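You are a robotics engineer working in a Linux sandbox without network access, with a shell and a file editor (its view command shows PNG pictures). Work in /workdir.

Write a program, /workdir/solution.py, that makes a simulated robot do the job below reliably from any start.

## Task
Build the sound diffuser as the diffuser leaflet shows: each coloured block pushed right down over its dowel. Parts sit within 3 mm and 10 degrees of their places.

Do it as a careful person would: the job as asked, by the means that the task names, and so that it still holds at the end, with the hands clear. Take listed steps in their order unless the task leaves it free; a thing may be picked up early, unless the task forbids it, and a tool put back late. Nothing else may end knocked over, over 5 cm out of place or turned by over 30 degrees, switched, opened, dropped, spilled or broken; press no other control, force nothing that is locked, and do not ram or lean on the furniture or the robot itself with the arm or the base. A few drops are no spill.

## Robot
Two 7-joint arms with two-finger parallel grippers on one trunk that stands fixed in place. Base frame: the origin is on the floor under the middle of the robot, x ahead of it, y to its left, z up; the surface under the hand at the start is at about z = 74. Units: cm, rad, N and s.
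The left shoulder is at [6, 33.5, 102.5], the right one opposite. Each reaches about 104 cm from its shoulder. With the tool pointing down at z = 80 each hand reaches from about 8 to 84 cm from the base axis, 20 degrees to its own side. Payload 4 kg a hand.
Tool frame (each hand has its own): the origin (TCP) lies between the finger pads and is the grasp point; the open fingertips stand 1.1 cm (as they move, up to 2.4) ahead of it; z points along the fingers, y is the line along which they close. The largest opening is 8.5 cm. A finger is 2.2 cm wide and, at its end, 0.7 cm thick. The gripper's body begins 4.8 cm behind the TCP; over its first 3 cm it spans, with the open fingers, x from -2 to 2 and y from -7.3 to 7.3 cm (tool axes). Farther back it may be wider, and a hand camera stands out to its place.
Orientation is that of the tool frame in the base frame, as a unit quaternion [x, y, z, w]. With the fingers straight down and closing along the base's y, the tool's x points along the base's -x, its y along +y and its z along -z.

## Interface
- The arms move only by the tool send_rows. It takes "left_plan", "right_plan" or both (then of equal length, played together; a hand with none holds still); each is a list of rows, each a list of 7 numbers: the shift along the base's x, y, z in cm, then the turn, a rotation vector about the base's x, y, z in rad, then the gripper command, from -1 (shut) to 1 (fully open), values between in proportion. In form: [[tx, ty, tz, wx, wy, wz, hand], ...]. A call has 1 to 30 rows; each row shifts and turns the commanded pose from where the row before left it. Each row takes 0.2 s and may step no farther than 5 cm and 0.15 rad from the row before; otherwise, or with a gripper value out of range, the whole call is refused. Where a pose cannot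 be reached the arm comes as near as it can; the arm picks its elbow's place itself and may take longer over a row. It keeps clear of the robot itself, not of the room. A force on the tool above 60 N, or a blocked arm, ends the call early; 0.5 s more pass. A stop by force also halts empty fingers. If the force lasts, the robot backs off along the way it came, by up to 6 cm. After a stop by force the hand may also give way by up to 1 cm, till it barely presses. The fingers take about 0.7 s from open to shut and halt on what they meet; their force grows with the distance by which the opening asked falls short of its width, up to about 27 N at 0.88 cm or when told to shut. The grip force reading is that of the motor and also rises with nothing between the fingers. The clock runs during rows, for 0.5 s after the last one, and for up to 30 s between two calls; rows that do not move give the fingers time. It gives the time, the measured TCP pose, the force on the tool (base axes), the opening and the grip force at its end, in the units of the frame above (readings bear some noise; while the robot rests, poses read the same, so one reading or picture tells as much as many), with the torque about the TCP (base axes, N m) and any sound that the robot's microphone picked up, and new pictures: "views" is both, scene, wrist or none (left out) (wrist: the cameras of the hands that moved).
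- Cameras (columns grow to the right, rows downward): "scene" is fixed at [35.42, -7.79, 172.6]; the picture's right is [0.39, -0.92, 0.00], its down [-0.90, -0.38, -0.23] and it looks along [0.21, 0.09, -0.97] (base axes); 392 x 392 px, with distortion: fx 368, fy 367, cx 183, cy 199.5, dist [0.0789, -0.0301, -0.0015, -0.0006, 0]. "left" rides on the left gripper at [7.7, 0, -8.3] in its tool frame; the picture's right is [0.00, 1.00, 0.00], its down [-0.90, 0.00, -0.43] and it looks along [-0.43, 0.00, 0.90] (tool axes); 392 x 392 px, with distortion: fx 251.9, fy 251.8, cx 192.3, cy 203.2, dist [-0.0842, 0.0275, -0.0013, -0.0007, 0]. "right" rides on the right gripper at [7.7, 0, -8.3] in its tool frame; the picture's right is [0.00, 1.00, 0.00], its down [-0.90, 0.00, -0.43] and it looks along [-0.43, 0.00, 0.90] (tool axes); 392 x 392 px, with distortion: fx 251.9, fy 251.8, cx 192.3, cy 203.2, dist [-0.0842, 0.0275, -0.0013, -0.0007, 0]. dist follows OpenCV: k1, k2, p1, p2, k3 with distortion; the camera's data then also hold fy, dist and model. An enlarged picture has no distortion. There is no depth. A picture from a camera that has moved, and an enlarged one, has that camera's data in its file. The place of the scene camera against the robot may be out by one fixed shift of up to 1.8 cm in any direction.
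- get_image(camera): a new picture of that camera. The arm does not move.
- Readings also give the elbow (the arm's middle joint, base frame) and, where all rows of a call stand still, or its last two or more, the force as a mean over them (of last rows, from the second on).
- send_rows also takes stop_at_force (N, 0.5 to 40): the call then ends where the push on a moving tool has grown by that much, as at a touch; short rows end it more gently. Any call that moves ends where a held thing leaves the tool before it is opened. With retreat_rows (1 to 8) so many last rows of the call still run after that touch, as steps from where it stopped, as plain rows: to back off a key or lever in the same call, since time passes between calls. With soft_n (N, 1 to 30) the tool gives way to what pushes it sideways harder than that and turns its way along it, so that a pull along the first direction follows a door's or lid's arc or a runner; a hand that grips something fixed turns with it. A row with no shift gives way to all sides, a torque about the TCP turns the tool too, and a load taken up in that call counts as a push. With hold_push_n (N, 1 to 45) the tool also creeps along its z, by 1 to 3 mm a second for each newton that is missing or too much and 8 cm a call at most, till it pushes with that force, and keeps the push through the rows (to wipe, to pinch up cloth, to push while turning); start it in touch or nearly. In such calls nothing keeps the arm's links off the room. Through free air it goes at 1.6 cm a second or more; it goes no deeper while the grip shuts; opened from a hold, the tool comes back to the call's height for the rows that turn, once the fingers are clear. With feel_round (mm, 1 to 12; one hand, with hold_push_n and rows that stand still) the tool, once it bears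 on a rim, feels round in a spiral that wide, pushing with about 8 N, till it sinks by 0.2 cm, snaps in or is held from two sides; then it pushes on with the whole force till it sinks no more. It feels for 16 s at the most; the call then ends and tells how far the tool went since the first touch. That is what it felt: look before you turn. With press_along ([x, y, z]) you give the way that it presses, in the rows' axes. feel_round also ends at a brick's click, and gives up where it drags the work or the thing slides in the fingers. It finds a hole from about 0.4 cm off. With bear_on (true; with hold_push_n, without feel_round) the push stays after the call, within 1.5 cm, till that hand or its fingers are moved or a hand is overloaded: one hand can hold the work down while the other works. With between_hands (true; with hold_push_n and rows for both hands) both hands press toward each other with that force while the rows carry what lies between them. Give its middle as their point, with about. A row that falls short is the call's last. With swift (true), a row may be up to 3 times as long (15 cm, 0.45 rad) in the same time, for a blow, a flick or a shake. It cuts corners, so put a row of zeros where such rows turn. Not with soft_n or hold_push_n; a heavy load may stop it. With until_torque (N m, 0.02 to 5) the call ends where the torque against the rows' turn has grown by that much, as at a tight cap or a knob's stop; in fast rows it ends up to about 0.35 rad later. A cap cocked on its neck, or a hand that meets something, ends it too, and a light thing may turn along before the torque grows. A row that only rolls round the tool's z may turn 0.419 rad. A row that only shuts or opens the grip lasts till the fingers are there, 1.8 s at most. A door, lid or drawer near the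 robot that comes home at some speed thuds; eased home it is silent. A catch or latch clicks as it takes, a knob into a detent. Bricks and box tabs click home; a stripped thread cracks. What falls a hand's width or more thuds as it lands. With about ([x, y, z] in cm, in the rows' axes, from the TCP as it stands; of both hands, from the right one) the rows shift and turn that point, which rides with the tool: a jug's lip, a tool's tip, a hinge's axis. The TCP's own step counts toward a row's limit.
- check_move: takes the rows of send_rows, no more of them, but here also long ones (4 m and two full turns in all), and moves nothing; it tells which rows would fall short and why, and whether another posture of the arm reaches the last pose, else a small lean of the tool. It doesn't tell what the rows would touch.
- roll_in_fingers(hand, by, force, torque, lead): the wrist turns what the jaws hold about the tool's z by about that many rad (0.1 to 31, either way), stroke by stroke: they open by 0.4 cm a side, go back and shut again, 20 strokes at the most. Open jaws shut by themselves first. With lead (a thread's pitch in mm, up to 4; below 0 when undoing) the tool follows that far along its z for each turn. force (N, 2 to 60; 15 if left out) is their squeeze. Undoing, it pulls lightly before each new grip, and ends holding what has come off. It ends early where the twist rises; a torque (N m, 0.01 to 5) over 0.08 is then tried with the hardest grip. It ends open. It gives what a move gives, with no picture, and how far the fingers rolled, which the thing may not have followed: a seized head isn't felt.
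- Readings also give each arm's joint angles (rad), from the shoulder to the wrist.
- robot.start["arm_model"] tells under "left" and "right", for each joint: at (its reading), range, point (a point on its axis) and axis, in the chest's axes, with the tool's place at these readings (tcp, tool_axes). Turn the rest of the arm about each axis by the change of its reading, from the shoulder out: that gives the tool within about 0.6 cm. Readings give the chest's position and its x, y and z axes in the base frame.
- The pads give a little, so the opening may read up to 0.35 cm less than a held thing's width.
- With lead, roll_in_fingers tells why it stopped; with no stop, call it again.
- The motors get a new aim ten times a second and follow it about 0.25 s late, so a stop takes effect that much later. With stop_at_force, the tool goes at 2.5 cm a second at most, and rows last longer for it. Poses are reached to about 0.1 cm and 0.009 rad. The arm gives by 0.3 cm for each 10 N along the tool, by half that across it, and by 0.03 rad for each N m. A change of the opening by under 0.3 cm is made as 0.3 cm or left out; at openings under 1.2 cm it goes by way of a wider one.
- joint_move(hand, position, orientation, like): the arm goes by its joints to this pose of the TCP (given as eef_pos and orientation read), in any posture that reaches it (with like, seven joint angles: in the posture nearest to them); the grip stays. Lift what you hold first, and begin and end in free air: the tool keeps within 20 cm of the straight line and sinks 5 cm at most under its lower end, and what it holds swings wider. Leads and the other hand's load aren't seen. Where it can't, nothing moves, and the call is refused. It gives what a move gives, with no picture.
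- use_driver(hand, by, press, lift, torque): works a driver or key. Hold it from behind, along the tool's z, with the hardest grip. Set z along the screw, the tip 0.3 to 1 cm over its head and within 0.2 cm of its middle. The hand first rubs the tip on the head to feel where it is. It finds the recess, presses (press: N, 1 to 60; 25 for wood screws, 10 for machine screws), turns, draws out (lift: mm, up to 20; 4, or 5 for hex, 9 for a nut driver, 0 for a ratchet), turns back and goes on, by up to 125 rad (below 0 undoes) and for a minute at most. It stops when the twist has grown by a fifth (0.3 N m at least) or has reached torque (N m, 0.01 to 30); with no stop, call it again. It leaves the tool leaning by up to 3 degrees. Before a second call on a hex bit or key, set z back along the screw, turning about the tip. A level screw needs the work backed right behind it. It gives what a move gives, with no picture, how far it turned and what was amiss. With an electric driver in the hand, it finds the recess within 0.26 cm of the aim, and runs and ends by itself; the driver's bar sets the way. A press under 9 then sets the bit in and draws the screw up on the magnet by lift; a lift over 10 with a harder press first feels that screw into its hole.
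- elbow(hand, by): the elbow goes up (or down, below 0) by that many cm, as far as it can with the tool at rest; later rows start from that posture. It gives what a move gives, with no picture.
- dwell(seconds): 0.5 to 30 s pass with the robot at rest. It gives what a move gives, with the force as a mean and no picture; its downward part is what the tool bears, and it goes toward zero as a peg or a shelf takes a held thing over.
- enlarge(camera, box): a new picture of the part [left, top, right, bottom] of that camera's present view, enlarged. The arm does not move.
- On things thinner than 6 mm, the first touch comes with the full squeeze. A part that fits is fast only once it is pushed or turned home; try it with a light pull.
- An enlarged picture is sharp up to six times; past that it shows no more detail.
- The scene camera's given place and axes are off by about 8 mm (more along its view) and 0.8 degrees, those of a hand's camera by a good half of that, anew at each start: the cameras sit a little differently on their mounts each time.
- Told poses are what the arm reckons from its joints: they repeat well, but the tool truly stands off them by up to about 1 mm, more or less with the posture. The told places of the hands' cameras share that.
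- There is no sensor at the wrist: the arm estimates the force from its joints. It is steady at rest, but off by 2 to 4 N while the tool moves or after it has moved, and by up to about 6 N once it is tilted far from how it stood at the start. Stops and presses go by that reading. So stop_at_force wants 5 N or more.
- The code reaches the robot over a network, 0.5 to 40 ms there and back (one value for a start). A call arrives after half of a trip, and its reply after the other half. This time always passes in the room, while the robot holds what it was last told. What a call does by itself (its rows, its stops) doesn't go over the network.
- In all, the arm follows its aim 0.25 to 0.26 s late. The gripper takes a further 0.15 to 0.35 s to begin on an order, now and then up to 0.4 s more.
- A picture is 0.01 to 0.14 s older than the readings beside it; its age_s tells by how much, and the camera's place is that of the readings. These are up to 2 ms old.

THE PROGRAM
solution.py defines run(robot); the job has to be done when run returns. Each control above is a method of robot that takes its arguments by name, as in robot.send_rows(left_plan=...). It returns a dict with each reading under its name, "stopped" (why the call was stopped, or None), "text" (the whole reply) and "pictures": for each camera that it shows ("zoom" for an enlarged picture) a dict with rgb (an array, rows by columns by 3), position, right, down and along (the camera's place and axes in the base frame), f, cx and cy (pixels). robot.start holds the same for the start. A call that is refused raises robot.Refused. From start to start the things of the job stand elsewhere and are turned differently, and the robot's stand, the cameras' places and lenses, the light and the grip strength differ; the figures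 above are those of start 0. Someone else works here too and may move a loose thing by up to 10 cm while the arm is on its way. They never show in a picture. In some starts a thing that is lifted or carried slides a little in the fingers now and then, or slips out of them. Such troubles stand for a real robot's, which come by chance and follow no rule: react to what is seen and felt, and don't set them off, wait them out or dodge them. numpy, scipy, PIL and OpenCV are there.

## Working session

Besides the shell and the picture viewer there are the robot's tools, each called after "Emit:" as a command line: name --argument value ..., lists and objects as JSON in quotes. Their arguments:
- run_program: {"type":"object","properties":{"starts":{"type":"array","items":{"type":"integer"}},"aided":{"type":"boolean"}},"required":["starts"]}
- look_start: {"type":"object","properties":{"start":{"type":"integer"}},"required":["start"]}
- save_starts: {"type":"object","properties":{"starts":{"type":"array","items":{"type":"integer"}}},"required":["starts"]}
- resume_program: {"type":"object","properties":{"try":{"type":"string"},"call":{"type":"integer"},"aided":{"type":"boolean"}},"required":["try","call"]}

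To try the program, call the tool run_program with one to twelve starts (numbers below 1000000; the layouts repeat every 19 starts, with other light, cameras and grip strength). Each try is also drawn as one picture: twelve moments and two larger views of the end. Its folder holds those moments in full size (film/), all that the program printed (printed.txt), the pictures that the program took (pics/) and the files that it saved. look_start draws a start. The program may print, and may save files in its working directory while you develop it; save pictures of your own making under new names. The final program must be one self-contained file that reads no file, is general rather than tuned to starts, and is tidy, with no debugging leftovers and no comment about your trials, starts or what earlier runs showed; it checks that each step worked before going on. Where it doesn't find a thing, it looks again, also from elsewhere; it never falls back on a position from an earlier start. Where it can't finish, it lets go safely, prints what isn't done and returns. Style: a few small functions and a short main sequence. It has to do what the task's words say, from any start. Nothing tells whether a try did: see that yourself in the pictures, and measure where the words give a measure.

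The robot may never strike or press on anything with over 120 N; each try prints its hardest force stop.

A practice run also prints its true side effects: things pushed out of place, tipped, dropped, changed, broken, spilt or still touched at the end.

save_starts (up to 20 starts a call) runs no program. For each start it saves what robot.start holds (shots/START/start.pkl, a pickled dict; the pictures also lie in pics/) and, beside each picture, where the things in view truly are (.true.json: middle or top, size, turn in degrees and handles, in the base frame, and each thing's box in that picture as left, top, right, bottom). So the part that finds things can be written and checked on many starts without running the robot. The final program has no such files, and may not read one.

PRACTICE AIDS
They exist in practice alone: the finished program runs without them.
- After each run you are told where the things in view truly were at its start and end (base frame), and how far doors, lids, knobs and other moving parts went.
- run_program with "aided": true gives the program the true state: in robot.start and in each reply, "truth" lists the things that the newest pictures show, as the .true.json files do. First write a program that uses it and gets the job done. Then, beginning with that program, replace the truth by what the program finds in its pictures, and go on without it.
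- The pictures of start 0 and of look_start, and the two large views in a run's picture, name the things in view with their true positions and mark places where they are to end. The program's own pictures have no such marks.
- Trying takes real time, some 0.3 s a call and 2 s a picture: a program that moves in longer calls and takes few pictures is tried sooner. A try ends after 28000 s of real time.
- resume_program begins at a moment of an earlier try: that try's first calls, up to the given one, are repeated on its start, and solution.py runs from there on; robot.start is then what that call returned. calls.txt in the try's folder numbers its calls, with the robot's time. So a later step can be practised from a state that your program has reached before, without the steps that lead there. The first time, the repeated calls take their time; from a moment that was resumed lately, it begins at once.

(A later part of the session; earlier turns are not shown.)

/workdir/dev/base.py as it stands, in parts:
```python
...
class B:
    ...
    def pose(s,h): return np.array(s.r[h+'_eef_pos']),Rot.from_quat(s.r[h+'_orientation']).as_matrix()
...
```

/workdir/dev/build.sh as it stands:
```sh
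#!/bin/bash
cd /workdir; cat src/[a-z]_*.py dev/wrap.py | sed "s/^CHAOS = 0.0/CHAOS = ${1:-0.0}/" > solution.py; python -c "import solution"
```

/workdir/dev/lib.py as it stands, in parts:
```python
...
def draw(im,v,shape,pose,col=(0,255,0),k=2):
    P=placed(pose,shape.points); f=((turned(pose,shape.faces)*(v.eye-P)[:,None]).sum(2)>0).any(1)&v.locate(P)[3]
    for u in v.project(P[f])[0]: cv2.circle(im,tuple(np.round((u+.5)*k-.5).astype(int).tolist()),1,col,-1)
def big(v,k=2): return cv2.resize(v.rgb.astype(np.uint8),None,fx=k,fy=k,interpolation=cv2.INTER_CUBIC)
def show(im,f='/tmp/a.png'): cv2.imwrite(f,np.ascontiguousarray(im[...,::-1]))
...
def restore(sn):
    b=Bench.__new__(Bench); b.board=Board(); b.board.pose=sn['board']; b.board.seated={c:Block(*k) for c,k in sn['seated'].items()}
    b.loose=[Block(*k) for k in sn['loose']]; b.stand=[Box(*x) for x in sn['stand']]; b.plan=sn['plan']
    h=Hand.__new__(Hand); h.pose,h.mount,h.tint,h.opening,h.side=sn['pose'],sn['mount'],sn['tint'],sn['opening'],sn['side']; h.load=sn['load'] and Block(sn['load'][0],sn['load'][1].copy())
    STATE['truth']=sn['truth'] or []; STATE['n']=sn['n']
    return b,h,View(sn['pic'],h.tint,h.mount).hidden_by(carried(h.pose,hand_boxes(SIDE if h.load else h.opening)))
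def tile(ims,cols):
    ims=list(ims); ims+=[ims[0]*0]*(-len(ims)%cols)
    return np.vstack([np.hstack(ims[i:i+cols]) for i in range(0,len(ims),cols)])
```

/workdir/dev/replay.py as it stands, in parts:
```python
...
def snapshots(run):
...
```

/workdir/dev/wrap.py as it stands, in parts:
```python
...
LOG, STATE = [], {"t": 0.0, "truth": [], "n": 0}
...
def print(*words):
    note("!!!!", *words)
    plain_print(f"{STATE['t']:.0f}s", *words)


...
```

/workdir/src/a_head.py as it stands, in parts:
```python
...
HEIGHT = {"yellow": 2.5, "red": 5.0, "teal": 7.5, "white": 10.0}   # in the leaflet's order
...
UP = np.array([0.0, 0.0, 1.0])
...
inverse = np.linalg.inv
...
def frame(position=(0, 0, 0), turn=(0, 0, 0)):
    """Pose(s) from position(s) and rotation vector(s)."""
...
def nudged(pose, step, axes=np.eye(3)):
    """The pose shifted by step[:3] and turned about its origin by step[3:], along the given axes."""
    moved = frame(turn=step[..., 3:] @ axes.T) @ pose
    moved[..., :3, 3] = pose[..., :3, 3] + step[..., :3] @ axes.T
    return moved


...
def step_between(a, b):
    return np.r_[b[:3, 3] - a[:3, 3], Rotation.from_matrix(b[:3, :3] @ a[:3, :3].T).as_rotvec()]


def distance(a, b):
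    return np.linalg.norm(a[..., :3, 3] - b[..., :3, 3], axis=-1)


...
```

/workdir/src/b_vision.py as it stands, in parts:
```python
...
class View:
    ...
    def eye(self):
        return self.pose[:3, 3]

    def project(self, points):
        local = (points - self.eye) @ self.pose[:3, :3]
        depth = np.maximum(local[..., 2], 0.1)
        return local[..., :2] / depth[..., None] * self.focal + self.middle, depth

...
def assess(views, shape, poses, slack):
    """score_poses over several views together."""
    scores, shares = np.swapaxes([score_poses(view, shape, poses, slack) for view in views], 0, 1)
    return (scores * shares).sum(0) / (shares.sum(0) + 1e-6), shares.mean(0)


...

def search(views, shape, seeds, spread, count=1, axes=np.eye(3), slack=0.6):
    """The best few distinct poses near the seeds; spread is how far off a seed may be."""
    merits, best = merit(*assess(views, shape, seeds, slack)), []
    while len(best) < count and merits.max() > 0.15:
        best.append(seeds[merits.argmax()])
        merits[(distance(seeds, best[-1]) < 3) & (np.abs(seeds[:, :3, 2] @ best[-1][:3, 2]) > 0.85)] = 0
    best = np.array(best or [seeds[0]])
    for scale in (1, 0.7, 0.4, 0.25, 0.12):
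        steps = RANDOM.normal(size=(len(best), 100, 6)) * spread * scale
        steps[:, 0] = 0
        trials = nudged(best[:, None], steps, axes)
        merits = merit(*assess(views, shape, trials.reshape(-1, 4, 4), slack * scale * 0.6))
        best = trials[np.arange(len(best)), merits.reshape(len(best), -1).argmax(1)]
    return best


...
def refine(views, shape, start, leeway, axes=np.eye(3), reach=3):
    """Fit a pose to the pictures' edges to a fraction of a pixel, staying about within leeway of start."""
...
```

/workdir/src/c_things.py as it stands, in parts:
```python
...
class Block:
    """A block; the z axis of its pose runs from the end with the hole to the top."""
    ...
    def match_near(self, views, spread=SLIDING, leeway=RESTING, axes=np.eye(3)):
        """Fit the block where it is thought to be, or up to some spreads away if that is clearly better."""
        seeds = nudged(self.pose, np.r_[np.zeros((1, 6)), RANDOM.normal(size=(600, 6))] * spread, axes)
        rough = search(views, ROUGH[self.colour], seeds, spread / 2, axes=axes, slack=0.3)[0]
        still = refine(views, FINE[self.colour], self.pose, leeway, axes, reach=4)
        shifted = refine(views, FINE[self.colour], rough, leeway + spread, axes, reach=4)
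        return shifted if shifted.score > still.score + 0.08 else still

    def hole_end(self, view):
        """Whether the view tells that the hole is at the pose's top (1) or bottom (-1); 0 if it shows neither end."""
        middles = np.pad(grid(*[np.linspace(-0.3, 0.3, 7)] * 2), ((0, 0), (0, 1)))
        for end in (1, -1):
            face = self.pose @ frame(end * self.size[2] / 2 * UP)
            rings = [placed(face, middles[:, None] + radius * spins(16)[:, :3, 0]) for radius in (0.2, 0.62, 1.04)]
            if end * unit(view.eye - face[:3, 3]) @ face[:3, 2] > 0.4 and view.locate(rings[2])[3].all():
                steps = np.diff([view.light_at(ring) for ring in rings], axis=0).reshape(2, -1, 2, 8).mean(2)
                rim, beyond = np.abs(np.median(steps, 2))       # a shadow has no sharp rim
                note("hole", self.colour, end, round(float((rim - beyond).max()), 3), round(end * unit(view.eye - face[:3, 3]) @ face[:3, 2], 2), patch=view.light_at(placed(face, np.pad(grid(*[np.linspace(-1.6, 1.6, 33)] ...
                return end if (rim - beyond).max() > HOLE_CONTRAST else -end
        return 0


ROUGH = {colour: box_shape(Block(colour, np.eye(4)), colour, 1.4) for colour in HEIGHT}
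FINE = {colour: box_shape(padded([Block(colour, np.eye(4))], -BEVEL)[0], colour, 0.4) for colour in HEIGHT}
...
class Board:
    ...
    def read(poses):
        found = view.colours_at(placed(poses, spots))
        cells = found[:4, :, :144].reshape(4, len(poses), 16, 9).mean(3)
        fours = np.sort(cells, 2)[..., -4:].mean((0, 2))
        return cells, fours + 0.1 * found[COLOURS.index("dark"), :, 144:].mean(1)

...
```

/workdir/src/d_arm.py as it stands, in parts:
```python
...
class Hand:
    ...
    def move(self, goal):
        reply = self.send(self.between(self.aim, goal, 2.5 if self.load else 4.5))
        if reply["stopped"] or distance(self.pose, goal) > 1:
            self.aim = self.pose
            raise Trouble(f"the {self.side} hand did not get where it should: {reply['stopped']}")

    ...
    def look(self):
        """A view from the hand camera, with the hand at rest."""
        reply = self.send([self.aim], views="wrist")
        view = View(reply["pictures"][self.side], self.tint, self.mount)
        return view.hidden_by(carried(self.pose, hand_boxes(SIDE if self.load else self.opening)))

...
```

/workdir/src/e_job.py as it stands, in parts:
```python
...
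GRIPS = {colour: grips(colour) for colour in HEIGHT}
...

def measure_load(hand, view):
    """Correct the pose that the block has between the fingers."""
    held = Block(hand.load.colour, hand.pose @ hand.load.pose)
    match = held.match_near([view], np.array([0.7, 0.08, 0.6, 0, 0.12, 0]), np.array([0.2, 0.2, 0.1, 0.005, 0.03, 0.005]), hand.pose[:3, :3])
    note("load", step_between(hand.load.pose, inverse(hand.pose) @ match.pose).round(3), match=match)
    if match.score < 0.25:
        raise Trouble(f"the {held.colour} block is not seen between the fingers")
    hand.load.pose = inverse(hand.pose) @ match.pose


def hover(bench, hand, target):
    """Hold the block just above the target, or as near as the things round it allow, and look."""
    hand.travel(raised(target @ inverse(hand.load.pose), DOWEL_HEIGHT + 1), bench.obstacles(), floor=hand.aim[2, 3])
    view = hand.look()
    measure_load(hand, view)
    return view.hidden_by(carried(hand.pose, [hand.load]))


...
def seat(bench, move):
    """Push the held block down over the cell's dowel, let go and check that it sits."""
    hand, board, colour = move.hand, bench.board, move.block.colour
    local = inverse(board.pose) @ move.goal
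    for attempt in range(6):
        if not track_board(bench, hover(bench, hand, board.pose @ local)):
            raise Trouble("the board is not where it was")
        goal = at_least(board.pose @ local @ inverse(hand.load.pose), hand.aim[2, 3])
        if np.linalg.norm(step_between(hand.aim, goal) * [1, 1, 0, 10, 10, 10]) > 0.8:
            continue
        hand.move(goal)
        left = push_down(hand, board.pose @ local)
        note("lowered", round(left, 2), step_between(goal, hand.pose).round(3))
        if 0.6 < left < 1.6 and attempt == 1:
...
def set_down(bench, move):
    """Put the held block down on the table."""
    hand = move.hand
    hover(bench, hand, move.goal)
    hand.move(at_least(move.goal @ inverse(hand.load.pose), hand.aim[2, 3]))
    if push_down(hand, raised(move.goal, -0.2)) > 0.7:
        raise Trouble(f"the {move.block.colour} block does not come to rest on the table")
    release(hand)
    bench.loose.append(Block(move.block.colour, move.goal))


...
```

```bash
cd /workdir; grep -n -B28 -A6 "board is not where" runs/010_start7/notes.txt | cut -c1-170; echo; grep -n -B16 -A8 "did not get" runs/010_start17/notes.txt | cut -c1-200
```

```text
75- 106  164.4 lowered 1.09 [-0.008 -0.014 -1.295  0.001  0.003  0.004]
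76- 108  166.8 beside 1.21 [0.18 0.   0.  ]
77- 110  170.3 beside 0.05 [-0.18  0.    0.  ]
78- 114  174.6 board [-0.108 -0.028  0.008] s0.96 v0.42 at [65.91 -1.35 75.2 ] -84.4 | d [ 0.11  0.05 -0.1 ] tilt0
79- 114  174.6 cell (0, 3) [-0.    -0.041 -0.055  0.    -0.001 -0.004] s0.96 v1.00 at [72.22  5.52 76.39] -84.6 | y [ 0.12  0.02 -0.01] tilt0
80- 114  174.6 MOVE right yellow (3, 0) 5.2 20
81- 118  180.8 recheck yellow [-0.02 -0.09 -0.01] s0.80 v1.00 at [ 52.32 -24.75  75.25] 2.5 | y [ 0.02 -0.05  0.05] tilt0
82- 118  180.8 recheck yellow [-0.07  0.11 -0.04] s0.96 v1.00 at [ 51.74 -18.4   75.25] 7.2 | y [-0.06  0.2   0.05] tilt0
83- 118  180.8 recheck red [-0.01  0.12 -0.01] s0.92 v0.99 at [ 64.92 -25.08  76.5 ] 8.2 | r [ 0.02  0.12 -0.  ] tilt0
84- 118  180.8 recheck red [-0.05  0.12 -0.  ] s0.94 v1.00 at [ 58.7  -20.88  76.5 ] -9.0 | r [-0.    0.12 -0.  ] tilt0
85- 118  180.8 hole yellow 1 0.035 0.98
86- 125  192.0 load [ 0.692  0.029 -0.378 -0.    -0.154  0.   ] s0.72 v1.00 at [60.98 -7.57 83.01] 5.6 | y [-0.02  0.43  0.61] tilt0
87- 125  192.0 board [-0.082  0.144  0.002] s0.88 v0.83 at [65.82 -1.21 75.21] -84.3 | d [ 0.02  0.19 -0.09] tilt0
88- 127  193.9 load [ 0.029  0.013  0.034  0.     0.005 -0.   ] s0.75 v0.90 at [60.98 -7.99 83.28] 5.7 | y [0.08 0.31 0.58] tilt9
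89- 127  193.9 board [ 0.005  0.011 -0.   ] s0.89 v0.85 at [65.83 -1.19 75.22] -84.3 | d [ 0.03  0.21 -0.08] tilt0
90- 129  200.1 lowered 1.02 [ 0.07   0.043 -5.74  -0.001 -0.001  0.001]
91- 131  202.7 beside 1.04 [0.18 0.   0.  ]
92- 133  204.9 beside 1.1 [-0.18  0.    0.  ]
93- 135  207.4 beside 1.13 [0.09 0.16 0.  ]
94- 137  209.8 beside 1.16 [-0.09 -0.16  0.  ]
95- 139  212.2 beside 1.16 [-0.09  0.16  0.  ]
96- 141  214.5 beside 1.23 [ 0.09 -0.16  0.  ]
97- 143  216.0 load [-0.013  0.044 -0.018  0.    -0.002  0.   ] s0.74 v0.90 at [60.94 -8.02 78.83] 5.7 | y [0.04 0.38 0.63] tilt8
98- 143  216.0 board [-0.402 -0.092 -0.014] s0.63 v0.70 at [65.43 -1.29 75.2 ] -85.1 | d [-0.27  0.21 -0.8 ] tilt3
99- 145  218.9 lowered 1.23 [ 0.065 -0.014 -1.187 -0.003  0.    -0.001]
100- 147  237.1 felt 0.88 [-0.055  0.276 -1.537 -0.009  0.006  0.008]
101- 149  238.7 load [-0.45  -0.109  0.44   0.     0.13  -0.   ] s0.91 v0.86 at [60.37 -8.22 78.2 ] 5.3 | y [-0.03  0.18  0.  ] tilt8
102- 149  238.7 board [-0.424  0.561 -0.056] s0.31 v0.67 at [65.   -0.73 75.22] -88.3 | d [-0.2   0.77 -0.88] tilt5
103: 149  238.7 !!!! the board is not where it was
104- 155  245.9 scene board s0.93 v1.00 at [64.61 -2.42 75.24] -83.7 | d [-0.09  0.08 -0.06] tilt0
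105- 157  252.7 load [-0.082  0.163 -0.022  0.001  0.002 -0.   ] s0.87 v0.91 at [ 38.13 -15.84 101.16] 90.1 | y [-0.07  0.16 -0.04] tilt0
106- 170  281.3 scene board s0.93 v1.00 at [64.61 -2.42 75.23] -83.7 | d [-0.09  0.08 -0.07] tilt0
107- 173  288.3 board [-0.05  -0.022 -0.   ] s0.89 v1.00 at [64.68 -2.42 75.2 ] -83.7 | d [-0.02  0.08 -0.1 ] tilt0
108- 175  291.3 found yellow lean 0 s0.85 v1.00 at [ 38.04 -16.11  75.25] -0.8 | y [-0.06  0.09  0.05] tilt0
109- 175  291.3 found yellow lean 0 s0.81 v1.00 at [ 51.79 -18.51  75.25] 8.9 | y [-0.01  0.09  0.05] tilt0

219- 357  569.5 lowered 0.06 [ 0.026  0.009 -8.306 -0.001  0.001  0.001]
220- 361  573.6 board [-0.012 -0.014  0.002] s0.86 v0.45 at [66.83  0.41 75.19] 88.5 | d [ 0.03  0.21 -0.11] tilt0
221- 361  573.6 cell (1, 0) [-0.028 -0.022  0.029  0.005 -0.008  0.001] s0.91 v0.75 at [72.31 -1.85 80.23] 88.5 | t [-0.09 -3.95  1.33] tilt0
222- 361  573.6 MOVE left white (3, 1) 3.4 20
223- 365  581.6 recheck white [-0.17 -0.29  0.01] s0.87 v1.00 at [78.59 21.65 79.  ] 3.5 | w [ 0.09 -0.05 -0.  ] tilt0
224- 365  581.6 hole white 1 0.014 0.76
225- 372  593.1 load [ 0.082  0.062 -0.081 -0.003  0.002  0.002] s0.67 v0.93 at [68.27  6.64 88.65] -1.5 | w [0.07 0.04 0.05] tilt1
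226- 372  593.1 board [ 0.094 -0.238  0.012] s0.82 v0.53 at [66.92  0.17 75.2 ] 89.2 | d [ 0.12 -0.03 -0.1 ] tilt0
227- 374  600.1 lowered 1.09 [-0.011 -0.065 -7.359 -0.001 -0.005 -0.006]
228- 377  603.1 load [-0.017  0.004 -0.    -0.002 -0.002  0.001] s0.74 v0.92 at [68.43  6.32 89.8 ] -1.1 | w [ 0.03  0.02 -0.  ] tilt0
229- 377  603.1 board [ 0.034 -0.008  0.001] s0.84 v0.56 at [66.96  0.16 75.2 ] 89.2 | d [ 0.16 -0.04 -0.1 ] tilt0
230- 380  612.2 lowered 0.01 [ 0.027 -0.024 -9.509 -0.001 -0.001  0.003]
231- 384  616.4 board [-0.009  0.011 -0.002] s0.82 v0.50 at [66.95  0.17 75.21] 89.1 | d [ 0.15 -0.03 -0.09] tilt0
232- 384  616.4 cell (3, 1) [-0.029 -0.039  0.061 -0.    -0.001  0.001] s0.77 v0.54 at [68.4   6.37 80.26] 89.2 | w [0.   0.07 0.06] tilt0
233- 384  616.4 MOVE left white (0, 2) 10.9 45
234- 387  619.4 recheck white [ 0.06 -0.2   0.01] s0.89 v1.00 at [ 68.08 -15.59  76.  ] 15.1 | w [0.08 0.01 0.  ] tilt90
235: 393  631.6 !!!! the left hand did not get where it should: None
236- 398  638.6 scene board s0.84 v1.00 at [66.84  0.36 75.14] 88.4 | d [ 0.04  0.16 -0.16] tilt0
237- 400  649.7 load [ 0.021 -0.034 -0.078  0.001 -0.002  0.   ] s0.87 v0.88 at [42.08 -8.06 97.59] -149.6 | w [ 0.08  0.04 -0.01] tilt0
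238- 413  675.5 scene board s0.84 v1.00 at [66.84  0.36 75.14] 88.5 | d [ 0.04  0.16 -0.16] tilt0
239- 416  685.4 board [ 0.068 -0.267  0.012] s0.81 v1.00 at [66.95  0.17 75.19] 89.1 | d [ 0.15 -0.03 -0.11] tilt0
240- 418  689.1 found white lean 0 s0.87 v1.00 at [41.75 -7.67 79.  ] 29.9 | w [-0.15  0.33  0.  ] tilt0
241- 418  689.1 found white lean 90 s0.49 v0.67 at [88.46 45.5  76.  ] -164.7 | y [15.96 39.2  -0.4 ] tilt0
242- 418  689.1 found white lean 90 s0.49 v0.67 at [88.46 45.5  76.  ] -167.0 | y [15.96 39.2  -0.4 ] tilt0
243- 418  689.1 found white lean 0 s0.41 v0.44 at [85.45 45.48 79.  ] 1.9 | y [12.95 39.18  2.6 ] tilt0
```

```bash
cd /workdir; for s in 7 10 2 9 13 15 16 17 18; do echo "== $s: $(grep -c lowered runs/010_start$s/notes.txt) lowered; $(grep lowered runs/010_start$s/notes.txt | awk '$4>0.6{printf "%s ",$4}') ; beside $(grep beside runs/010_start$s/notes.txt | awk '{printf "%s ",$4}'); felt $(grep felt runs/010_start$s/notes.txt | awk '{printf "%s ",$4}')"; grep -h "hole" runs/010_start$s/notes.txt | awk '$6>0.07' ; done
```

```text
== 7: 19 lowered; 1.22 1.09 1.02 1.23  ; beside 1.21 0.05 1.04 1.1 1.13 1.16 1.16 1.23 ; felt 0.88 
 272  449.1 hole red 1 0.084 0.88
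 354  586.7 hole white 1 0.084 0.87
== 10: 20 lowered; 1.28 1.26 1.08 1.09 1.14  ; beside 1.29 0.12 ; felt 
  92  134.4 hole yellow 1 0.075 0.9
 108  160.6 hole yellow 1 0.078 0.9
 225  349.4 hole teal 1 0.075 0.85
 277  426.6 hole teal 1 0.077 0.85
== 2: 18 lowered; 1.23 1.22  ; beside ; felt 
== 9: 19 lowered; 1.11 1.09 1.05 1.08 1.11  ; beside -0.07 1.04 1.13 1.07 1.11 -0.08 ; felt 
 126  178.6 hole red 1 0.085 0.92
== 13: 20 lowered; 1.22 1.14 1.11 1.14  ; beside ; felt 
== 15: 20 lowered; 1.17 1.07 1.07 1.07  ; beside ; felt 
 303  453.3 hole teal 1 0.078 0.78
== 16: 18 lowered; 1.25 1.12 1.12  ; beside 1.44 0.03 ; felt 
== 17: 20 lowered; 1.2 1.16 1.13 1.25 1.09  ; beside 1.27 0.04 ; felt 
 163  245.0 hole red 1 0.096 0.89
 255  392.1 hole teal -1 0.075 0.46
== 18: 20 lowered; 1.11 1.21 1.1 1.1 1.16  ; beside 1.2 0.01 ; felt 
 234  377.9 hole teal 1 0.074 0.91
 272  430.4 hole teal 1 0.81 0.51
 341  550.0 hole teal 1 0.091 0.54
```

```bash
cd /workdir; cat dev/replay.py; cat dev/t5.py | head -40
```

```text
"""snapshots(run): replays a try with its own code and keeps the state at every hand look."""
import pickle,glob,copy,sys,os,numpy as np
class Fake:
    class Refused(Exception): pass
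    def __init__(s,log): s.log,s.i,s.start=log,0,log[0][2]
    def __getattr__(s,name):
        def call(**a):
            s.i+=1
            if s.i>=len(s.log) or s.log[s.i][0]!=name: raise SystemExit(f'desync at {s.i} {name}')
            return s.log[s.i][2]
        return call
def folder(run): return glob.glob("/workdir/runs/%03d_start%s"%(int(str(run).split(":")[0]),(str(run).split(":")+["*"])[1]))[0]
def snapshots(run):
    d=folder(run)
    if os.path.exists(d+'/snaps.pkl'): return pickle.load(open(d+'/snaps.pkl','rb'))
    log=pickle.load(open(d+'/log.pkl','rb')); g={'__name__':'old'}; exec(open(d+'/solution.py').read(),g)
    g['STATE']['file']='/tmp/notes.txt'; g['CHAOS']=0; f=Fake(log); out=[]; B=[]
    init=g['Bench'].__init__
    def i2(s,r): init(s,r); B.append(s)
    g['Bench'].__init__=i2
    look=g['Hand'].look
    def l2(h,*a,**k):
        v=look(h,*a,**k); b=B[0]; r=log[f.i][2]
        out.append(dict(n=f.i,run=run,caller=sys._getframe(1).f_code.co_name,side=h.side,pose=h.pose.copy(),mount=h.mount.copy(),tint=h.tint,opening=h.opening,
            load=h.load and (h.load.colour,h.load.pose.copy()),board=copy.copy(b.board.pose),seated={c:(k.colour,k.pose.copy()) for c,k in b.board.seated.items()},
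            loose=[(k.colour,k.pose.copy()) for k in b.loose],stand=[tuple(x) for x in b.stand],plan=dict(b.plan),pic=r['pictures'][h.side],truth=r.get('truth')))
        return v
    g['Hand'].look=l2
    try: g['run'](f)
    except SystemExit as e: print(e)
    pickle.dump(out,open(d+'/snaps.pkl','wb')); return out
# tumbled search on the white block that lies on the build
exec(open('/workdir/dev/lib.py').read())
ims=[]
S={sn['n']:sn for sn in snapshots('8:9')}
for group in ((357,360,363,366),(370,373,376,379),(357,363),(370,376)):
    views=[]
    for n in group:
        b,h,v=restore(S[n]); views.append(v)
    b.board.pose=b.board.match_near(v,b.board.pose,2.5).pose
    b.board.seated[(0,2)]=Block('white',cell_frame((0,2),5))
    t0=time.time(); views=[v.hidden_by(b.things()) for v in views]
    ms=block_matches(views,'white',b.things(),True)
    ms=[m for m in ms if clear([Block('white',m.pose)],[TABLE_TOP,*b.things()],-0.7)]
    print(group,round(time.time()-t0,1),[(round(float(m.score),2),round(float(m.seen),1),m.pose[:3,3].round(1).tolist(),round(np.degrees(np.arccos(abs(m.pose[2,2]))))) for m in ms[:3]])
    for v in views:
        im=big(v,1); draw(im,v,FINE['white'],ms[0].pose,k=1); ims.append(im)
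show(tile(ims,4))
```

```bash
cd /workdir; cat > dev/t9.py <<'E'
exec(open('/workdir/dev/lib.py').read())
S={sn['n']:sn for sn in snapshots(sys.argv[1])}
ims=[]
for n in map(int,sys.argv[2:]):
    b,h,v=restore(S[n]); before=h.pose@h.load.pose
    measure_load(h,v); after=h.pose@h.load.pose
    k=3; im=big(v,k); draw(im,v,FINE[h.load.colour],before,(255,0,0),k); draw(im,v,FINE[h.load.colour],after,(0,255,0),k)
    c=v.project(before[:3,3])[0]*k; x,y=int(np.clip(c[0]-250,0,392*k-500)),int(np.clip(c[1]-250,0,392*k-500))
    ims.append(im[y:y+500,x:x+500])
    print(n,[ (round(float(x),2)) for x in (assess([v],FINE[h.load.colour],np.array([before,after]),0.03)[0])])
show(tile(ims,3))
E
python dev/t9.py 10:7 125 127 149
```

```text
99s the fingers missed the yellow block
239s the board is not where it was
720s the diffuser is built
done 720.1 cpu 51 calls 432
 125    0.0 load [ 0.289 -0.052  0.059 -0.    -0.006  0.   ] s0.90 v0.91 at [60.92 -7.8  82.46] 5.6 | y [-0.08  0.2   0.06] tilt0
125 [0.28, 0.9]
 127    0.0 load [ 0.029  0.013  0.034  0.     0.005 -0.   ] s0.75 v0.90 at [60.98 -7.99 83.28] 5.7 | y [0.08 0.31 0.58] tilt9
127 [0.74, 0.75]
 149    0.0 load [-0.45  -0.109  0.44   0.     0.13  -0.   ] s0.91 v0.86 at [60.37 -8.22 78.2 ] 5.3 | y [-0.03  0.18  0.  ] tilt8
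149 [0.7, 0.91]
```

View /tmp/a.png

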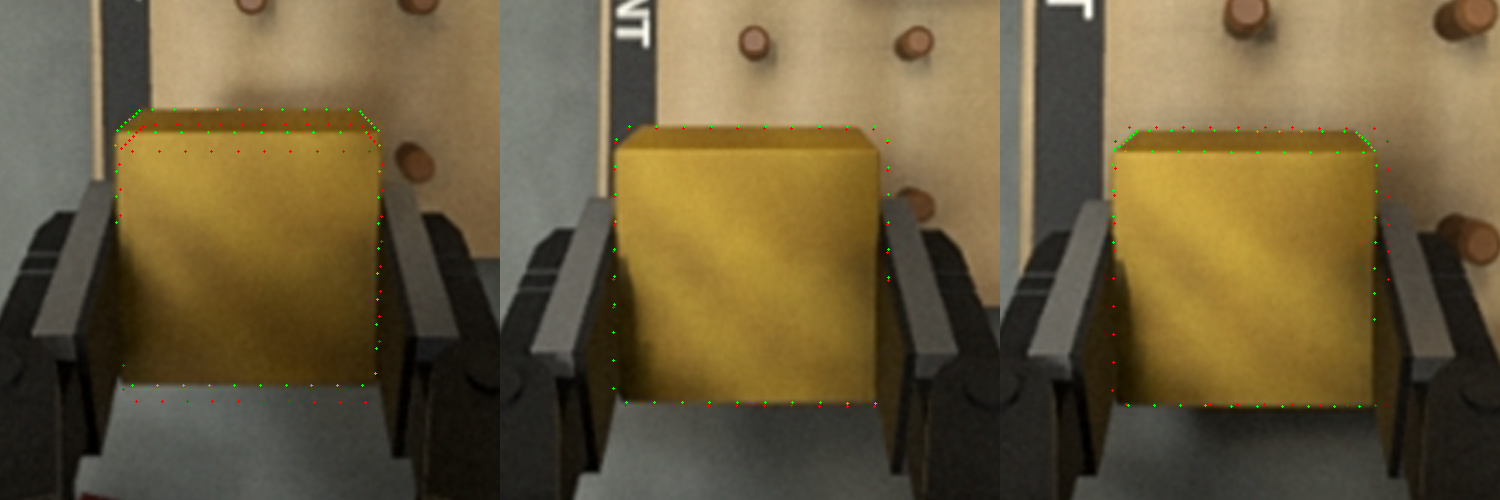

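```bash
cd /workdir; grep -h " load " runs/009*/notes.txt runs/010*/notes.txt | tr -d '[]' | awk '{d=sqrt($4^2+$5^2+$6^2); r=sqrt($7^2+$8^2+$9^2); if (d>0.35||r>0.04) print $4,$5,$6,$7,$8,$9,$10,$NF}' | column -t | head -70; grep -h " load " runs/009*/notes.txt runs/010*/notes.txt | wc -l; (for s in 7 10 2 9 13; do python -c "
import sys; sys.path.insert(0,'dev')
from replay import *
snapshots('10:$s')" >/dev/null; done & for s in 15 16 17 18; do python -c "
import sys; sys.path.insert(0,'dev')
from replay import *
snapshots('10:$s')" > /dev/null; done; wait)
```

```text
316bash: column: command not found
```

```bash
cd /workdir; grep -h " load " runs/009*/notes.txt runs/010*/notes.txt | tr -d '[]' | awk '{d=sqrt($4^2+$5^2+$6^2); r=sqrt($7^2+$8^2+$9^2); if (d>0.35||r>0.04) printf "%.1f %.1f %.1f r %.2f %.2f %.2f %s %s | ", $4,$5,$6,$7,$8,$9,$10,$NF}'; echo;  grep -h " load " runs/009*/notes.txt runs/010*/notes.txt | tr -d '[]' | awk '{print substr($10,2,3)}' | sort | uniq -c
```

```text
0.5 -0.1 1.5 r -0.00 0.09 0.00 s0.89 tilt4 | 0.3 0.2 -0.3 r 0.00 0.03 0.00 s0.78 tilt0 | 0.0 -0.1 0.7 r -0.00 0.08 0.00 s0.89 tilt0 | 0.2 -0.1 0.8 r -0.00 0.01 0.00 s0.87 tilt1 | 0.0 -0.1 0.3 r 0.00 -0.00 0.00 s0.88 tilt0 | 0.0 0.0 0.4 r 0.00 -0.01 -0.00 s0.90 tilt1 | 0.0 -0.1 0.5 r -0.00 -0.02 0.00 s0.88 tilt91 | 0.0 0.1 0.6 r -0.00 -0.01 0.00 s0.83 tilt1 | 0.7 0.0 -0.4 r -0.00 -0.15 0.00 s0.72 tilt0 | -0.5 -0.1 0.4 r 0.00 0.13 -0.00 s0.91 tilt8 | 
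      4 0.5
     19 0.6
     67 0.7
    146 0.8
     80 0.9
```

```bash
cd /workdir; cat > dev/t10.py <<'E'
# held-block fit from a wrong prior: how often does it end at another pose than the best one?
exec(open('/workdir/dev/lib.py').read())
STATE['out']=open('/dev/null','w')
rng=np.random.default_rng(1); res={}; t0=time.time(); cnt=0
for run in sys.argv[1:]:
    for sn in snapshots(run):
        if not sn['load']: continue
        b,h,v=restore(sn); p0=h.load.pose.copy(); fits=[]
        for k in range(5):
            step=np.r_[rng.uniform(-1,1)*0.9,0,rng.uniform(-1,0.5)*1.1,0,rng.normal()*0.04,0]*(k>0)
            h.load.pose=nudged(p0,step)
            try: measure_load(h,v)
            except Trouble: pass
            cnt+=1
            fits.append((assess([v],FINE[h.load.colour],(h.pose@h.load.pose)[None],0.03)[0][0],h.load.pose.copy()))
        best=max(fits,key=lambda f:f[0])
        foot=frame(-HEIGHT[h.load.colour]/2*UP)
        for s,p in fits:
            e=step_between(best[1]@foot,p@foot); res.setdefault(h.load.colour,[]).append((np.linalg.norm(e[:3]),np.linalg.norm(e[3:]),best[0]-s))
for c,r in res.items():
    r=np.array(r); print(c,len(r),'foot err >.15,.3,.6:',[(r[:,0]>x).sum() for x in (.15,.3,.6)],'rot>.03,.07',[(r[:,1]>x).sum() for x in (.03,.07)],'score gap of the bad',np.sort(r[r[:,0]>.3,2]).round(2)[:12])
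print('per fit',(time.time()-t0)/cnt)
E
python dev/t10.py 10:7 10:10 10:2 10:9 & python dev/t10.py 10:13 10:15 10:17 10:18; wait
```

```text
yellow 110 foot err >.15,.3,.6: [np.int64(18), np.int64(15), np.int64(5)] rot>.03,.07 [np.int64(33), np.int64(18)] score gap of the bad [0.05 0.07 0.08 0.08 0.08 0.08 0.09 0.1  0.12 0.13 0.14 0.15]
red 90 foot err >.15,.3,.6: [np.int64(3), np.int64(3), np.int64(1)] rot>.03,.07 [np.int64(4), np.int64(3)] score gap of the bad [0.12 0.15 0.24]
teal 95 foot err >.15,.3,.6: [np.int64(8), np.int64(3), np.int64(3)] rot>.03,.07 [np.int64(7), np.int64(3)] score gap of the bad [0.01 0.01 0.03]
white 100 foot err >.15,.3,.6: [np.int64(13), np.int64(10), np.int64(3)] rot>.03,.07 [np.int64(9), np.int64(3)] score gap of the bad [0.   0.01 0.02 0.02 0.04 0.1  0.12 0.16 0.26 0.31]
per fit 0.05815361300601235
yellow 100 foot err >.15,.3,.6: [np.int64(11), np.int64(6), np.int64(2)] rot>.03,.07 [np.int64(20), np.int64(7)] score gap of the bad [0.09 0.1  0.14 0.14 0.24 0.26]
red 100 foot err >.15,.3,.6: [np.int64(12), np.int64(5), np.int64(0)] rot>.03,.07 [np.int64(13), np.int64(11)] score gap of the bad [0.04 0.04 0.06 0.06 0.09]
teal 100 foot err >.15,.3,.6: [np.int64(4), np.int64(3), np.int64(0)] rot>.03,.07 [np.int64(3), np.int64(3)] score gap of the bad [0.08 0.09 0.09]
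white 115 foot err >.15,.3,.6: [np.int64(12), np.int64(9), np.int64(7)] rot>.03,.07 [np.int64(12), np.int64(4)] score gap of the bad [0.03 0.05 0.05 0.05 0.06 0.07 0.07 0.13 0.17]
per fit 0.05958019854074501
```

```bash
cd /workdir; python - <<'E'
s=open('src/b_vision.py').read()
s=s.replace('''def search(views, shape, seeds, spread, count=1, axes=np.eye(3), slack=0.6):
    """The best few distinct poses near the seeds; spread is how far off a seed may be."""''','''def search(views, shape, seeds, spread, count=1, axes=np.eye(3), slack=0.6, apart=3.0):
    """The best few distinct poses near the seeds; spread is how far off a seed may be."""''')
s=s.replace("merits[(distance(seeds, best[-1]) < 3) &","merits[(distance(seeds, best[-1]) < apart) &")
open('src/b_vision.py','w').write(s)
s=open('src/c_things.py').read()
old=s[s.index("        rough = search(views, ROUGH[self.colour], seeds, spread / 2"):s.index("        return shifted if")]
new='''        roughs = search(views, ROUGH[self.colour], seeds, spread / 3, 6, axes, slack=0.25, apart=0.3)
        still = refine(views, FINE[self.colour], self.pose, leeway, axes, reach=4)
        shifted = max((refine(views, FINE[self.colour], rough, leeway + spread, axes, reach=4) for rough in roughs),
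                      key=lambda match: match.score)
'''
s=s.replace(old,new)
open('src/c_things.py','w').write(s)
E
python dev/t10.py 10:7 10:10 10:2 10:9 & python dev/t10.py 10:13 10:15 10:17 10:18; wait
```

```text
yellow 110 foot err >.15,.3,.6: [np.int64(10), np.int64(10), np.int64(0)] rot>.03,.07 [np.int64(17), np.int64(10)] score gap of the bad [0.07 0.08 0.09 0.09 0.09 0.09 0.1  0.12 0.13 0.13]
red 90 foot err >.15,.3,.6: [np.int64(0), np.int64(0), np.int64(0)] rot>.03,.07 [np.int64(0), np.int64(0)] score gap of the bad []
teal 95 foot err >.15,.3,.6: [np.int64(3), np.int64(2), np.int64(2)] rot>.03,.07 [np.int64(3), np.int64(2)] score gap of the bad [0.02 0.03]
white 100 foot err >.15,.3,.6: [np.int64(6), np.int64(4), np.int64(0)] rot>.03,.07 [np.int64(4), np.int64(0)] score gap of the bad [0.02 0.02 0.02 0.05]
per fit 0.14961281607422647
yellow 100 foot err >.15,.3,.6: [np.int64(3), np.int64(1), np.int64(0)] rot>.03,.07 [np.int64(6), np.int64(1)] score gap of the bad [0.05]
red 100 foot err >.15,.3,.6: [np.int64(3), np.int64(1), np.int64(0)] rot>.03,.07 [np.int64(3), np.int64(1)] score gap of the bad [0.08]
teal 100 foot err >.15,.3,.6: [np.int64(0), np.int64(0), np.int64(0)] rot>.03,.07 [np.int64(0), np.int64(0)] score gap of the bad []
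white 115 foot err >.15,.3,.6: [np.int64(5), np.int64(4), np.int64(1)] rot>.03,.07 [np.int64(3), np.int64(0)] score gap of the bad [0.05 0.05 0.07 0.08]
per fit 0.1496465200401214
```

```bash
cd /workdir; python - <<'E'
s=open('dev/t10.py').read()
s=s.replace("for c,r in res.items():","        bad=[(round(float(s),2),step_between(best[1],p)[[0,2,4]].round(2).tolist()) for s,p in fits if np.linalg.norm(step_between(best[1]@foot,p@foot)[:3])>.3]\n        if bad: print(run,sn['n'],h.load.colour,round(float(best[0]),2),step_between(p0,best[1])[[0,2,4]].round(2),bad)\nfor c,r in res.items():")
s=s.replace("(r[:,0]>x).sum()","int((r[:,0]>x).sum())").replace("(r[:,1]>x).sum()","int((r[:,1]>x).sum())")
open('dev/t10.py','w').write(s)
E
python dev/t10.py 10:7 10:10 10:2 10:9 > /tmp/o1 & python dev/t10.py 10:13 10:15 10:17 10:18 > /tmp/o2; wait; cat /tmp/o1 /tmp/o2 | grep "^10"
```

```text
10:7 127 yellow 0.93 [-0.38  0.47  0.15] [(0.84, [0.26, -0.36, -0.22]), (0.85, [0.25, -0.36, -0.23]), (0.84, [0.25, -0.36, -0.23]), (0.84, [0.26, -0.36, -0.22])]
10:7 143 yellow 0.93 [-0.41  0.4   0.14] [(0.83, [0.34, -0.4, -0.17]), (0.81, [0.21, -0.37, -0.27]), (0.84, [0.29, -0.38, -0.2]), (0.81, [0.21, -0.37, -0.26])]
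10:7 149 yellow 0.91 [-0.45  0.44  0.13] [(0.78, [0.16, -0.35, -0.29])]
10:10 302 teal 0.9 [0.3  0.25 0.11] [(0.87, [-0.21, -0.29, -0.1])]
10:10 307 teal 0.95 [0.28 0.4  0.14] [(0.93, [-0.31, -0.39, -0.14])]
10:2 101 yellow 0.82 [-0.01  0.   -0.01] [(0.74, [0.13, -0.27, 0.15])]
10:2 307 white 0.69 [-0.05  0.01 -0.  ] [(0.67, [-0.08, -0.35, 0.04]), (0.67, [-0.08, -0.35, 0.04]), (0.67, [-0.08, -0.35, 0.04])]
10:9 330 white 0.7 [ 0.05 -0.12 -0.  ] [(0.65, [0.36, -0.1, 0.05])]
10:13 280 white 0.63 [ 0.02 -0.04 -0.  ] [(0.55, [-0.07, -0.26, 0.03])]
10:17 104 yellow 0.85 [0.02 0.04 0.  ] [(0.81, [-0.16, -0.01, -0.15])]
10:17 170 red 0.91 [-0.1   0.1  -0.01] [(0.83, [0.05, -0.14, 0.16])]
10:17 372 white 0.67 [ 0.09 -0.1   0.  ] [(0.61, [0.13, 0.63, -0.02])]
10:17 400 white 0.87 [ 0.04 -0.1  -0.  ] [(0.83, [0.06, 0.18, 0.03]), (0.82, [0.1, 0.25, 0.05])]
```

```bash
cd /workdir; awk '$1>=295 && $1<=320' runs/010_start10/notes.txt | cut -c1-160; python dev/t9.py 10:10 302 307 | tail -4
```

```text
 295  459.4 recheck teal [ 0.05  0.05 -0.  ] s0.97 v1.00 at [62.47 21.17 75.97] 117.5 | t [-0.03  0.07 -0.03] tilt90
 295  459.4 recheck white [-0.09 -0.01  0.  ] s0.76 v1.00 at [76.02 22.74 78.99] 16.2 | w [-0.18 -0.06 -0.01] tilt0
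 302  473.6 load [ 0.088  0.071 -0.042  0.     0.012  0.   ] s0.87 v0.80 at [73.26  0.64 88.9 ] -91.6 | t [-0.14 -0.06  0.1 ] tilt1
 302  473.6 board [0.029 0.048 0.002] s0.76 v0.52 at [66.29 -1.37 75.2 ] -91.2 | d [-0.11  0.03 -0.1 ] tilt0
 304  481.5 lowered 1.28 [-0.024  0.066 -8.615 -0.005  0.002  0.   ]
 307  483.8 load [-0.029  0.025  0.009  0.001  0.002 -0.001] s0.93 v0.82 at [73.28  0.65 85.02] -91.1 | t [-0.12  0.05  0.12] tilt1
 307  483.8 board [-0.046  0.035  0.   ] s0.75 v0.62 at [66.24 -1.33 75.21] -91.2 | d [-0.16  0.07 -0.09] tilt0
 309  489.2 lowered 1.26 [-0.003  0.002 -4.796 -0.002  0.002  0.001]
 311  491.8 beside 1.29 [0.18 0.   0.  ]
 313  495.3 beside 0.12 [-0.18  0.    0.  ]
 317  500.6 board [ 0.047 -0.021  0.   ] s0.76 v0.65 at [66.29 -1.36 75.22] -91.2 | d [-0.11 -0.06 -0.08] tilt0
 317  500.6 cell (1, 3) [-0.039  0.029 -0.024 -0.    -0.    -0.005] s0.93 v1.00 at [73.26  0.62 78.93] -91.4 | t [-0.04  0.02  0.03] tilt0
 317  500.6 MOVE right white (3, 1) 2.0 0
 302    0.0 load [ 0.088  0.071 -0.042  0.     0.012  0.   ] s0.87 v0.80 at [73.26  0.64 88.9 ] -91.6 | t [-0.14 -0.06  0.1 ] tilt1
302 [0.83, 0.87]
 307    0.0 load [-0.029  0.025  0.009  0.001  0.002 -0.001] s0.93 v0.82 at [73.28  0.65 85.02] -91.1 | t [-0.12  0.05  0.12] tilt1
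307 [0.91, 0.93]
```

View /tmp/a.png

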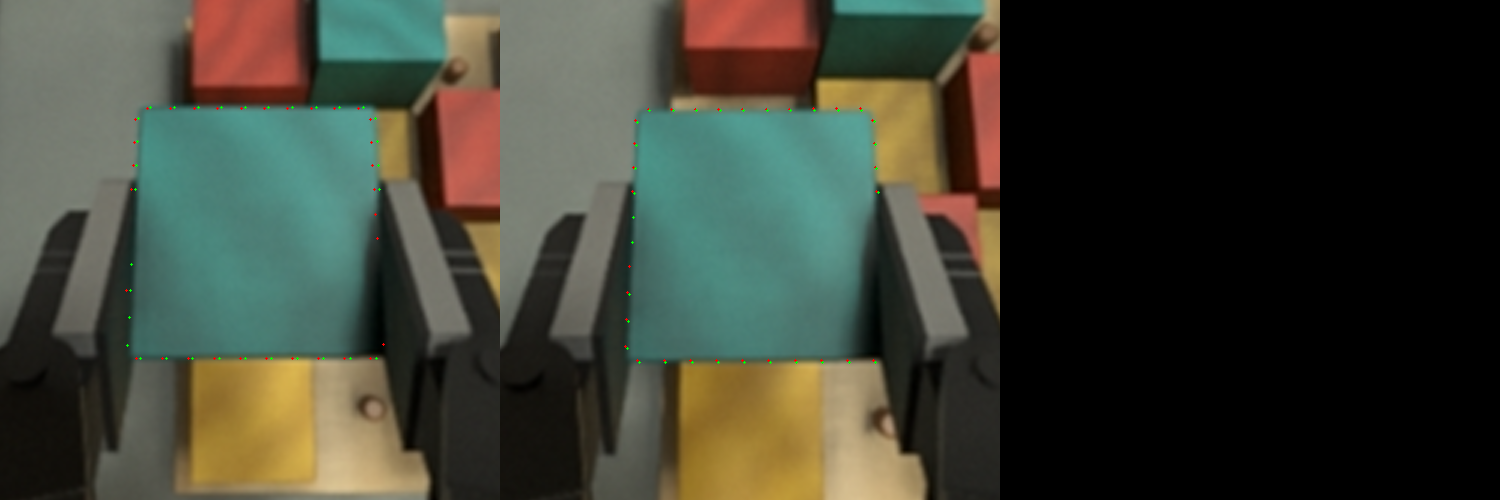

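```bash
cd /workdir; python - <<'E'
s=open('src/c_things.py').read()
old=s[s.index("        roughs = search(views, ROUGH[self.colour], seeds, spread / 3"):s.index("    def hole_end")]
new='''        matches = [refine(views, FINE[self.colour], self.pose, leeway, axes, reach=4)]
        matches += [refine(views, FINE[self.colour], rough, leeway + spread, axes, reach=4)
                    for rough in search(views, ROUGH[self.colour], seeds, spread / 3, 6, axes, slack=0.25, apart=0.3)]
        return max(matches, key=lambda match: match.score + 0.06 * (match is matches[0])
                   - 0.5 * np.linalg.norm(step_between(self.pose, match.pose)[3:]))

'''
s=s.replace(old,new)
open('src/c_things.py','w').write(s)
s=open('src/e_job.py').read()
s=s.replace('''def measure_load(hand, view):
    """Correct the pose that the block has between the fingers."""
    held = Block(hand.load.colour, hand.pose @ hand.load.pose)
''','''def measure_load(hand, view, hold):
    """Correct the pose that the block has between the fingers, where it slides more readily than it turns."""
    held = Block(hand.load.colour, hand.pose @ frame(hand.load.pose[:3, 3], step_between(hold, np.eye(4))[3:]))
''')
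s=s.replace('''def hover(bench, hand, target):
    """Hold the block just above the target, or as near as the things round it allow, and look."""
''','''def hover(bench, move, target):
    """Hold the block just above the target, or as near as the things round it allow, and look."""
    hand = move.hand
''')
s=s.replace("    measure_load(hand, view)\n","    measure_load(hand, view, move.hold)\n")
s=s.replace("hover(bench, hand, board.pose @ local)","hover(bench, move, board.pose @ local)").replace("hover(bench, hand, move.goal)","hover(bench, move, move.goal)")
open('src/e_job.py','w').write(s)
s=open('dev/t10.py').read()
s=s.replace("fits=[]\n","fits=[]; G=GRIPS[h.load.colour]; hold=G[np.abs(G@p0-np.eye(4))[:,:3,:3].sum((1,2)).argmin()]\n").replace("measure_load(h,v)","measure_load(h,v,hold)")
s=s.replace("best=max(fits,key=lambda f:f[0])","best=max(fits,key=lambda f:f[0]-0.5*np.linalg.norm(step_between(inverse(hold),f[1])[3:]))")
open('dev/t10.py','w').write(s)
E
python dev/t10.py 10:7 10:10 10:2 10:9 > /tmp/o1 & python dev/t10.py 10:13 10:15 10:17 10:18 > /tmp/o2; wait; cat /tmp/o1 /tmp/o2 
```

```text
10:7 127 yellow 0.94 [-0.38  0.47  0.15] [(0.83, [0.37, -0.42, -0.16]), (0.83, [0.31, -0.38, -0.19]), (0.84, [0.26, -0.36, -0.22])]
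10:7 143 yellow 0.93 [-0.41  0.4   0.14] [(0.83, [0.36, -0.4, -0.16]), (0.81, [0.23, -0.36, -0.25]), (0.83, [0.34, -0.39, -0.17]), (0.81, [0.22, -0.36, -0.26])]
10:7 149 yellow 0.91 [-0.45  0.44  0.13] [(0.78, [0.23, -0.34, -0.22])]
10:10 307 teal 0.93 [-0.04 -0.01 -0.  ] [(0.94, [0.18, 0.26, 0.09]), (0.93, [0.1, 0.17, 0.05])]
10:2 307 white 0.69 [-0.05  0.01 -0.  ] [(0.67, [-0.07, -0.25, 0.03]), (0.67, [-0.08, -0.35, 0.04]), (0.67, [-0.08, -0.35, 0.04])]
10:9 330 white 0.7 [ 0.05 -0.12 -0.  ] [(0.69, [0.22, 0.08, 0.06]), (0.68, [0.19, 0.12, 0.06])]
yellow 110 foot err >.15,.3,.6: [8, 8, 0] rot>.03,.07 [15, 8] score gap of the bad [0.1  0.1  0.1  0.11 0.11 0.13 0.13 0.13]
red 90 foot err >.15,.3,.6: [0, 0, 0] rot>.03,.07 [0, 0] score gap of the bad []
teal 95 foot err >.15,.3,.6: [3, 2, 1] rot>.03,.07 [3, 1] score gap of the bad [-0.01 -0.  ]
white 100 foot err >.15,.3,.6: [5, 5, 0] rot>.03,.07 [5, 0] score gap of the bad [0.   0.01 0.02 0.02 0.02]
per fit 0.17758418215981012
10:13 280 white 0.62 [ 0.02 -0.03 -0.  ] [(0.55, [-0.06, -0.26, 0.03])]
10:15 359 white 0.75 [ 0.15  0.   -0.  ] [(0.57, [-0.38, -0.4, -0.14])]
10:17 400 white 0.87 [ 0.02 -0.08 -0.  ] [(0.85, [0.25, -0.22, 0.03]), (0.85, [0.29, -0.17, 0.04]), (0.86, [0.29, -0.14, 0.05])]
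yellow 100 foot err >.15,.3,.6: [5, 0, 0] rot>.03,.07 [4, 0] score gap of the bad []
red 100 foot err >.15,.3,.6: [2, 0, 0] rot>.03,.07 [2, 0] score gap of the bad []
teal 100 foot err >.15,.3,.6: [2, 0, 0] rot>.03,.07 [0, 0] score gap of the bad []
white 115 foot err >.15,.3,.6: [8, 5, 1] rot>.03,.07 [5, 2] score gap of the bad [0.01 0.02 0.02 0.07 0.18]
per fit 0.17808766250150748
```

```bash
cd /workdir; dev/build.sh 0.05
```

```text
(no output)
```

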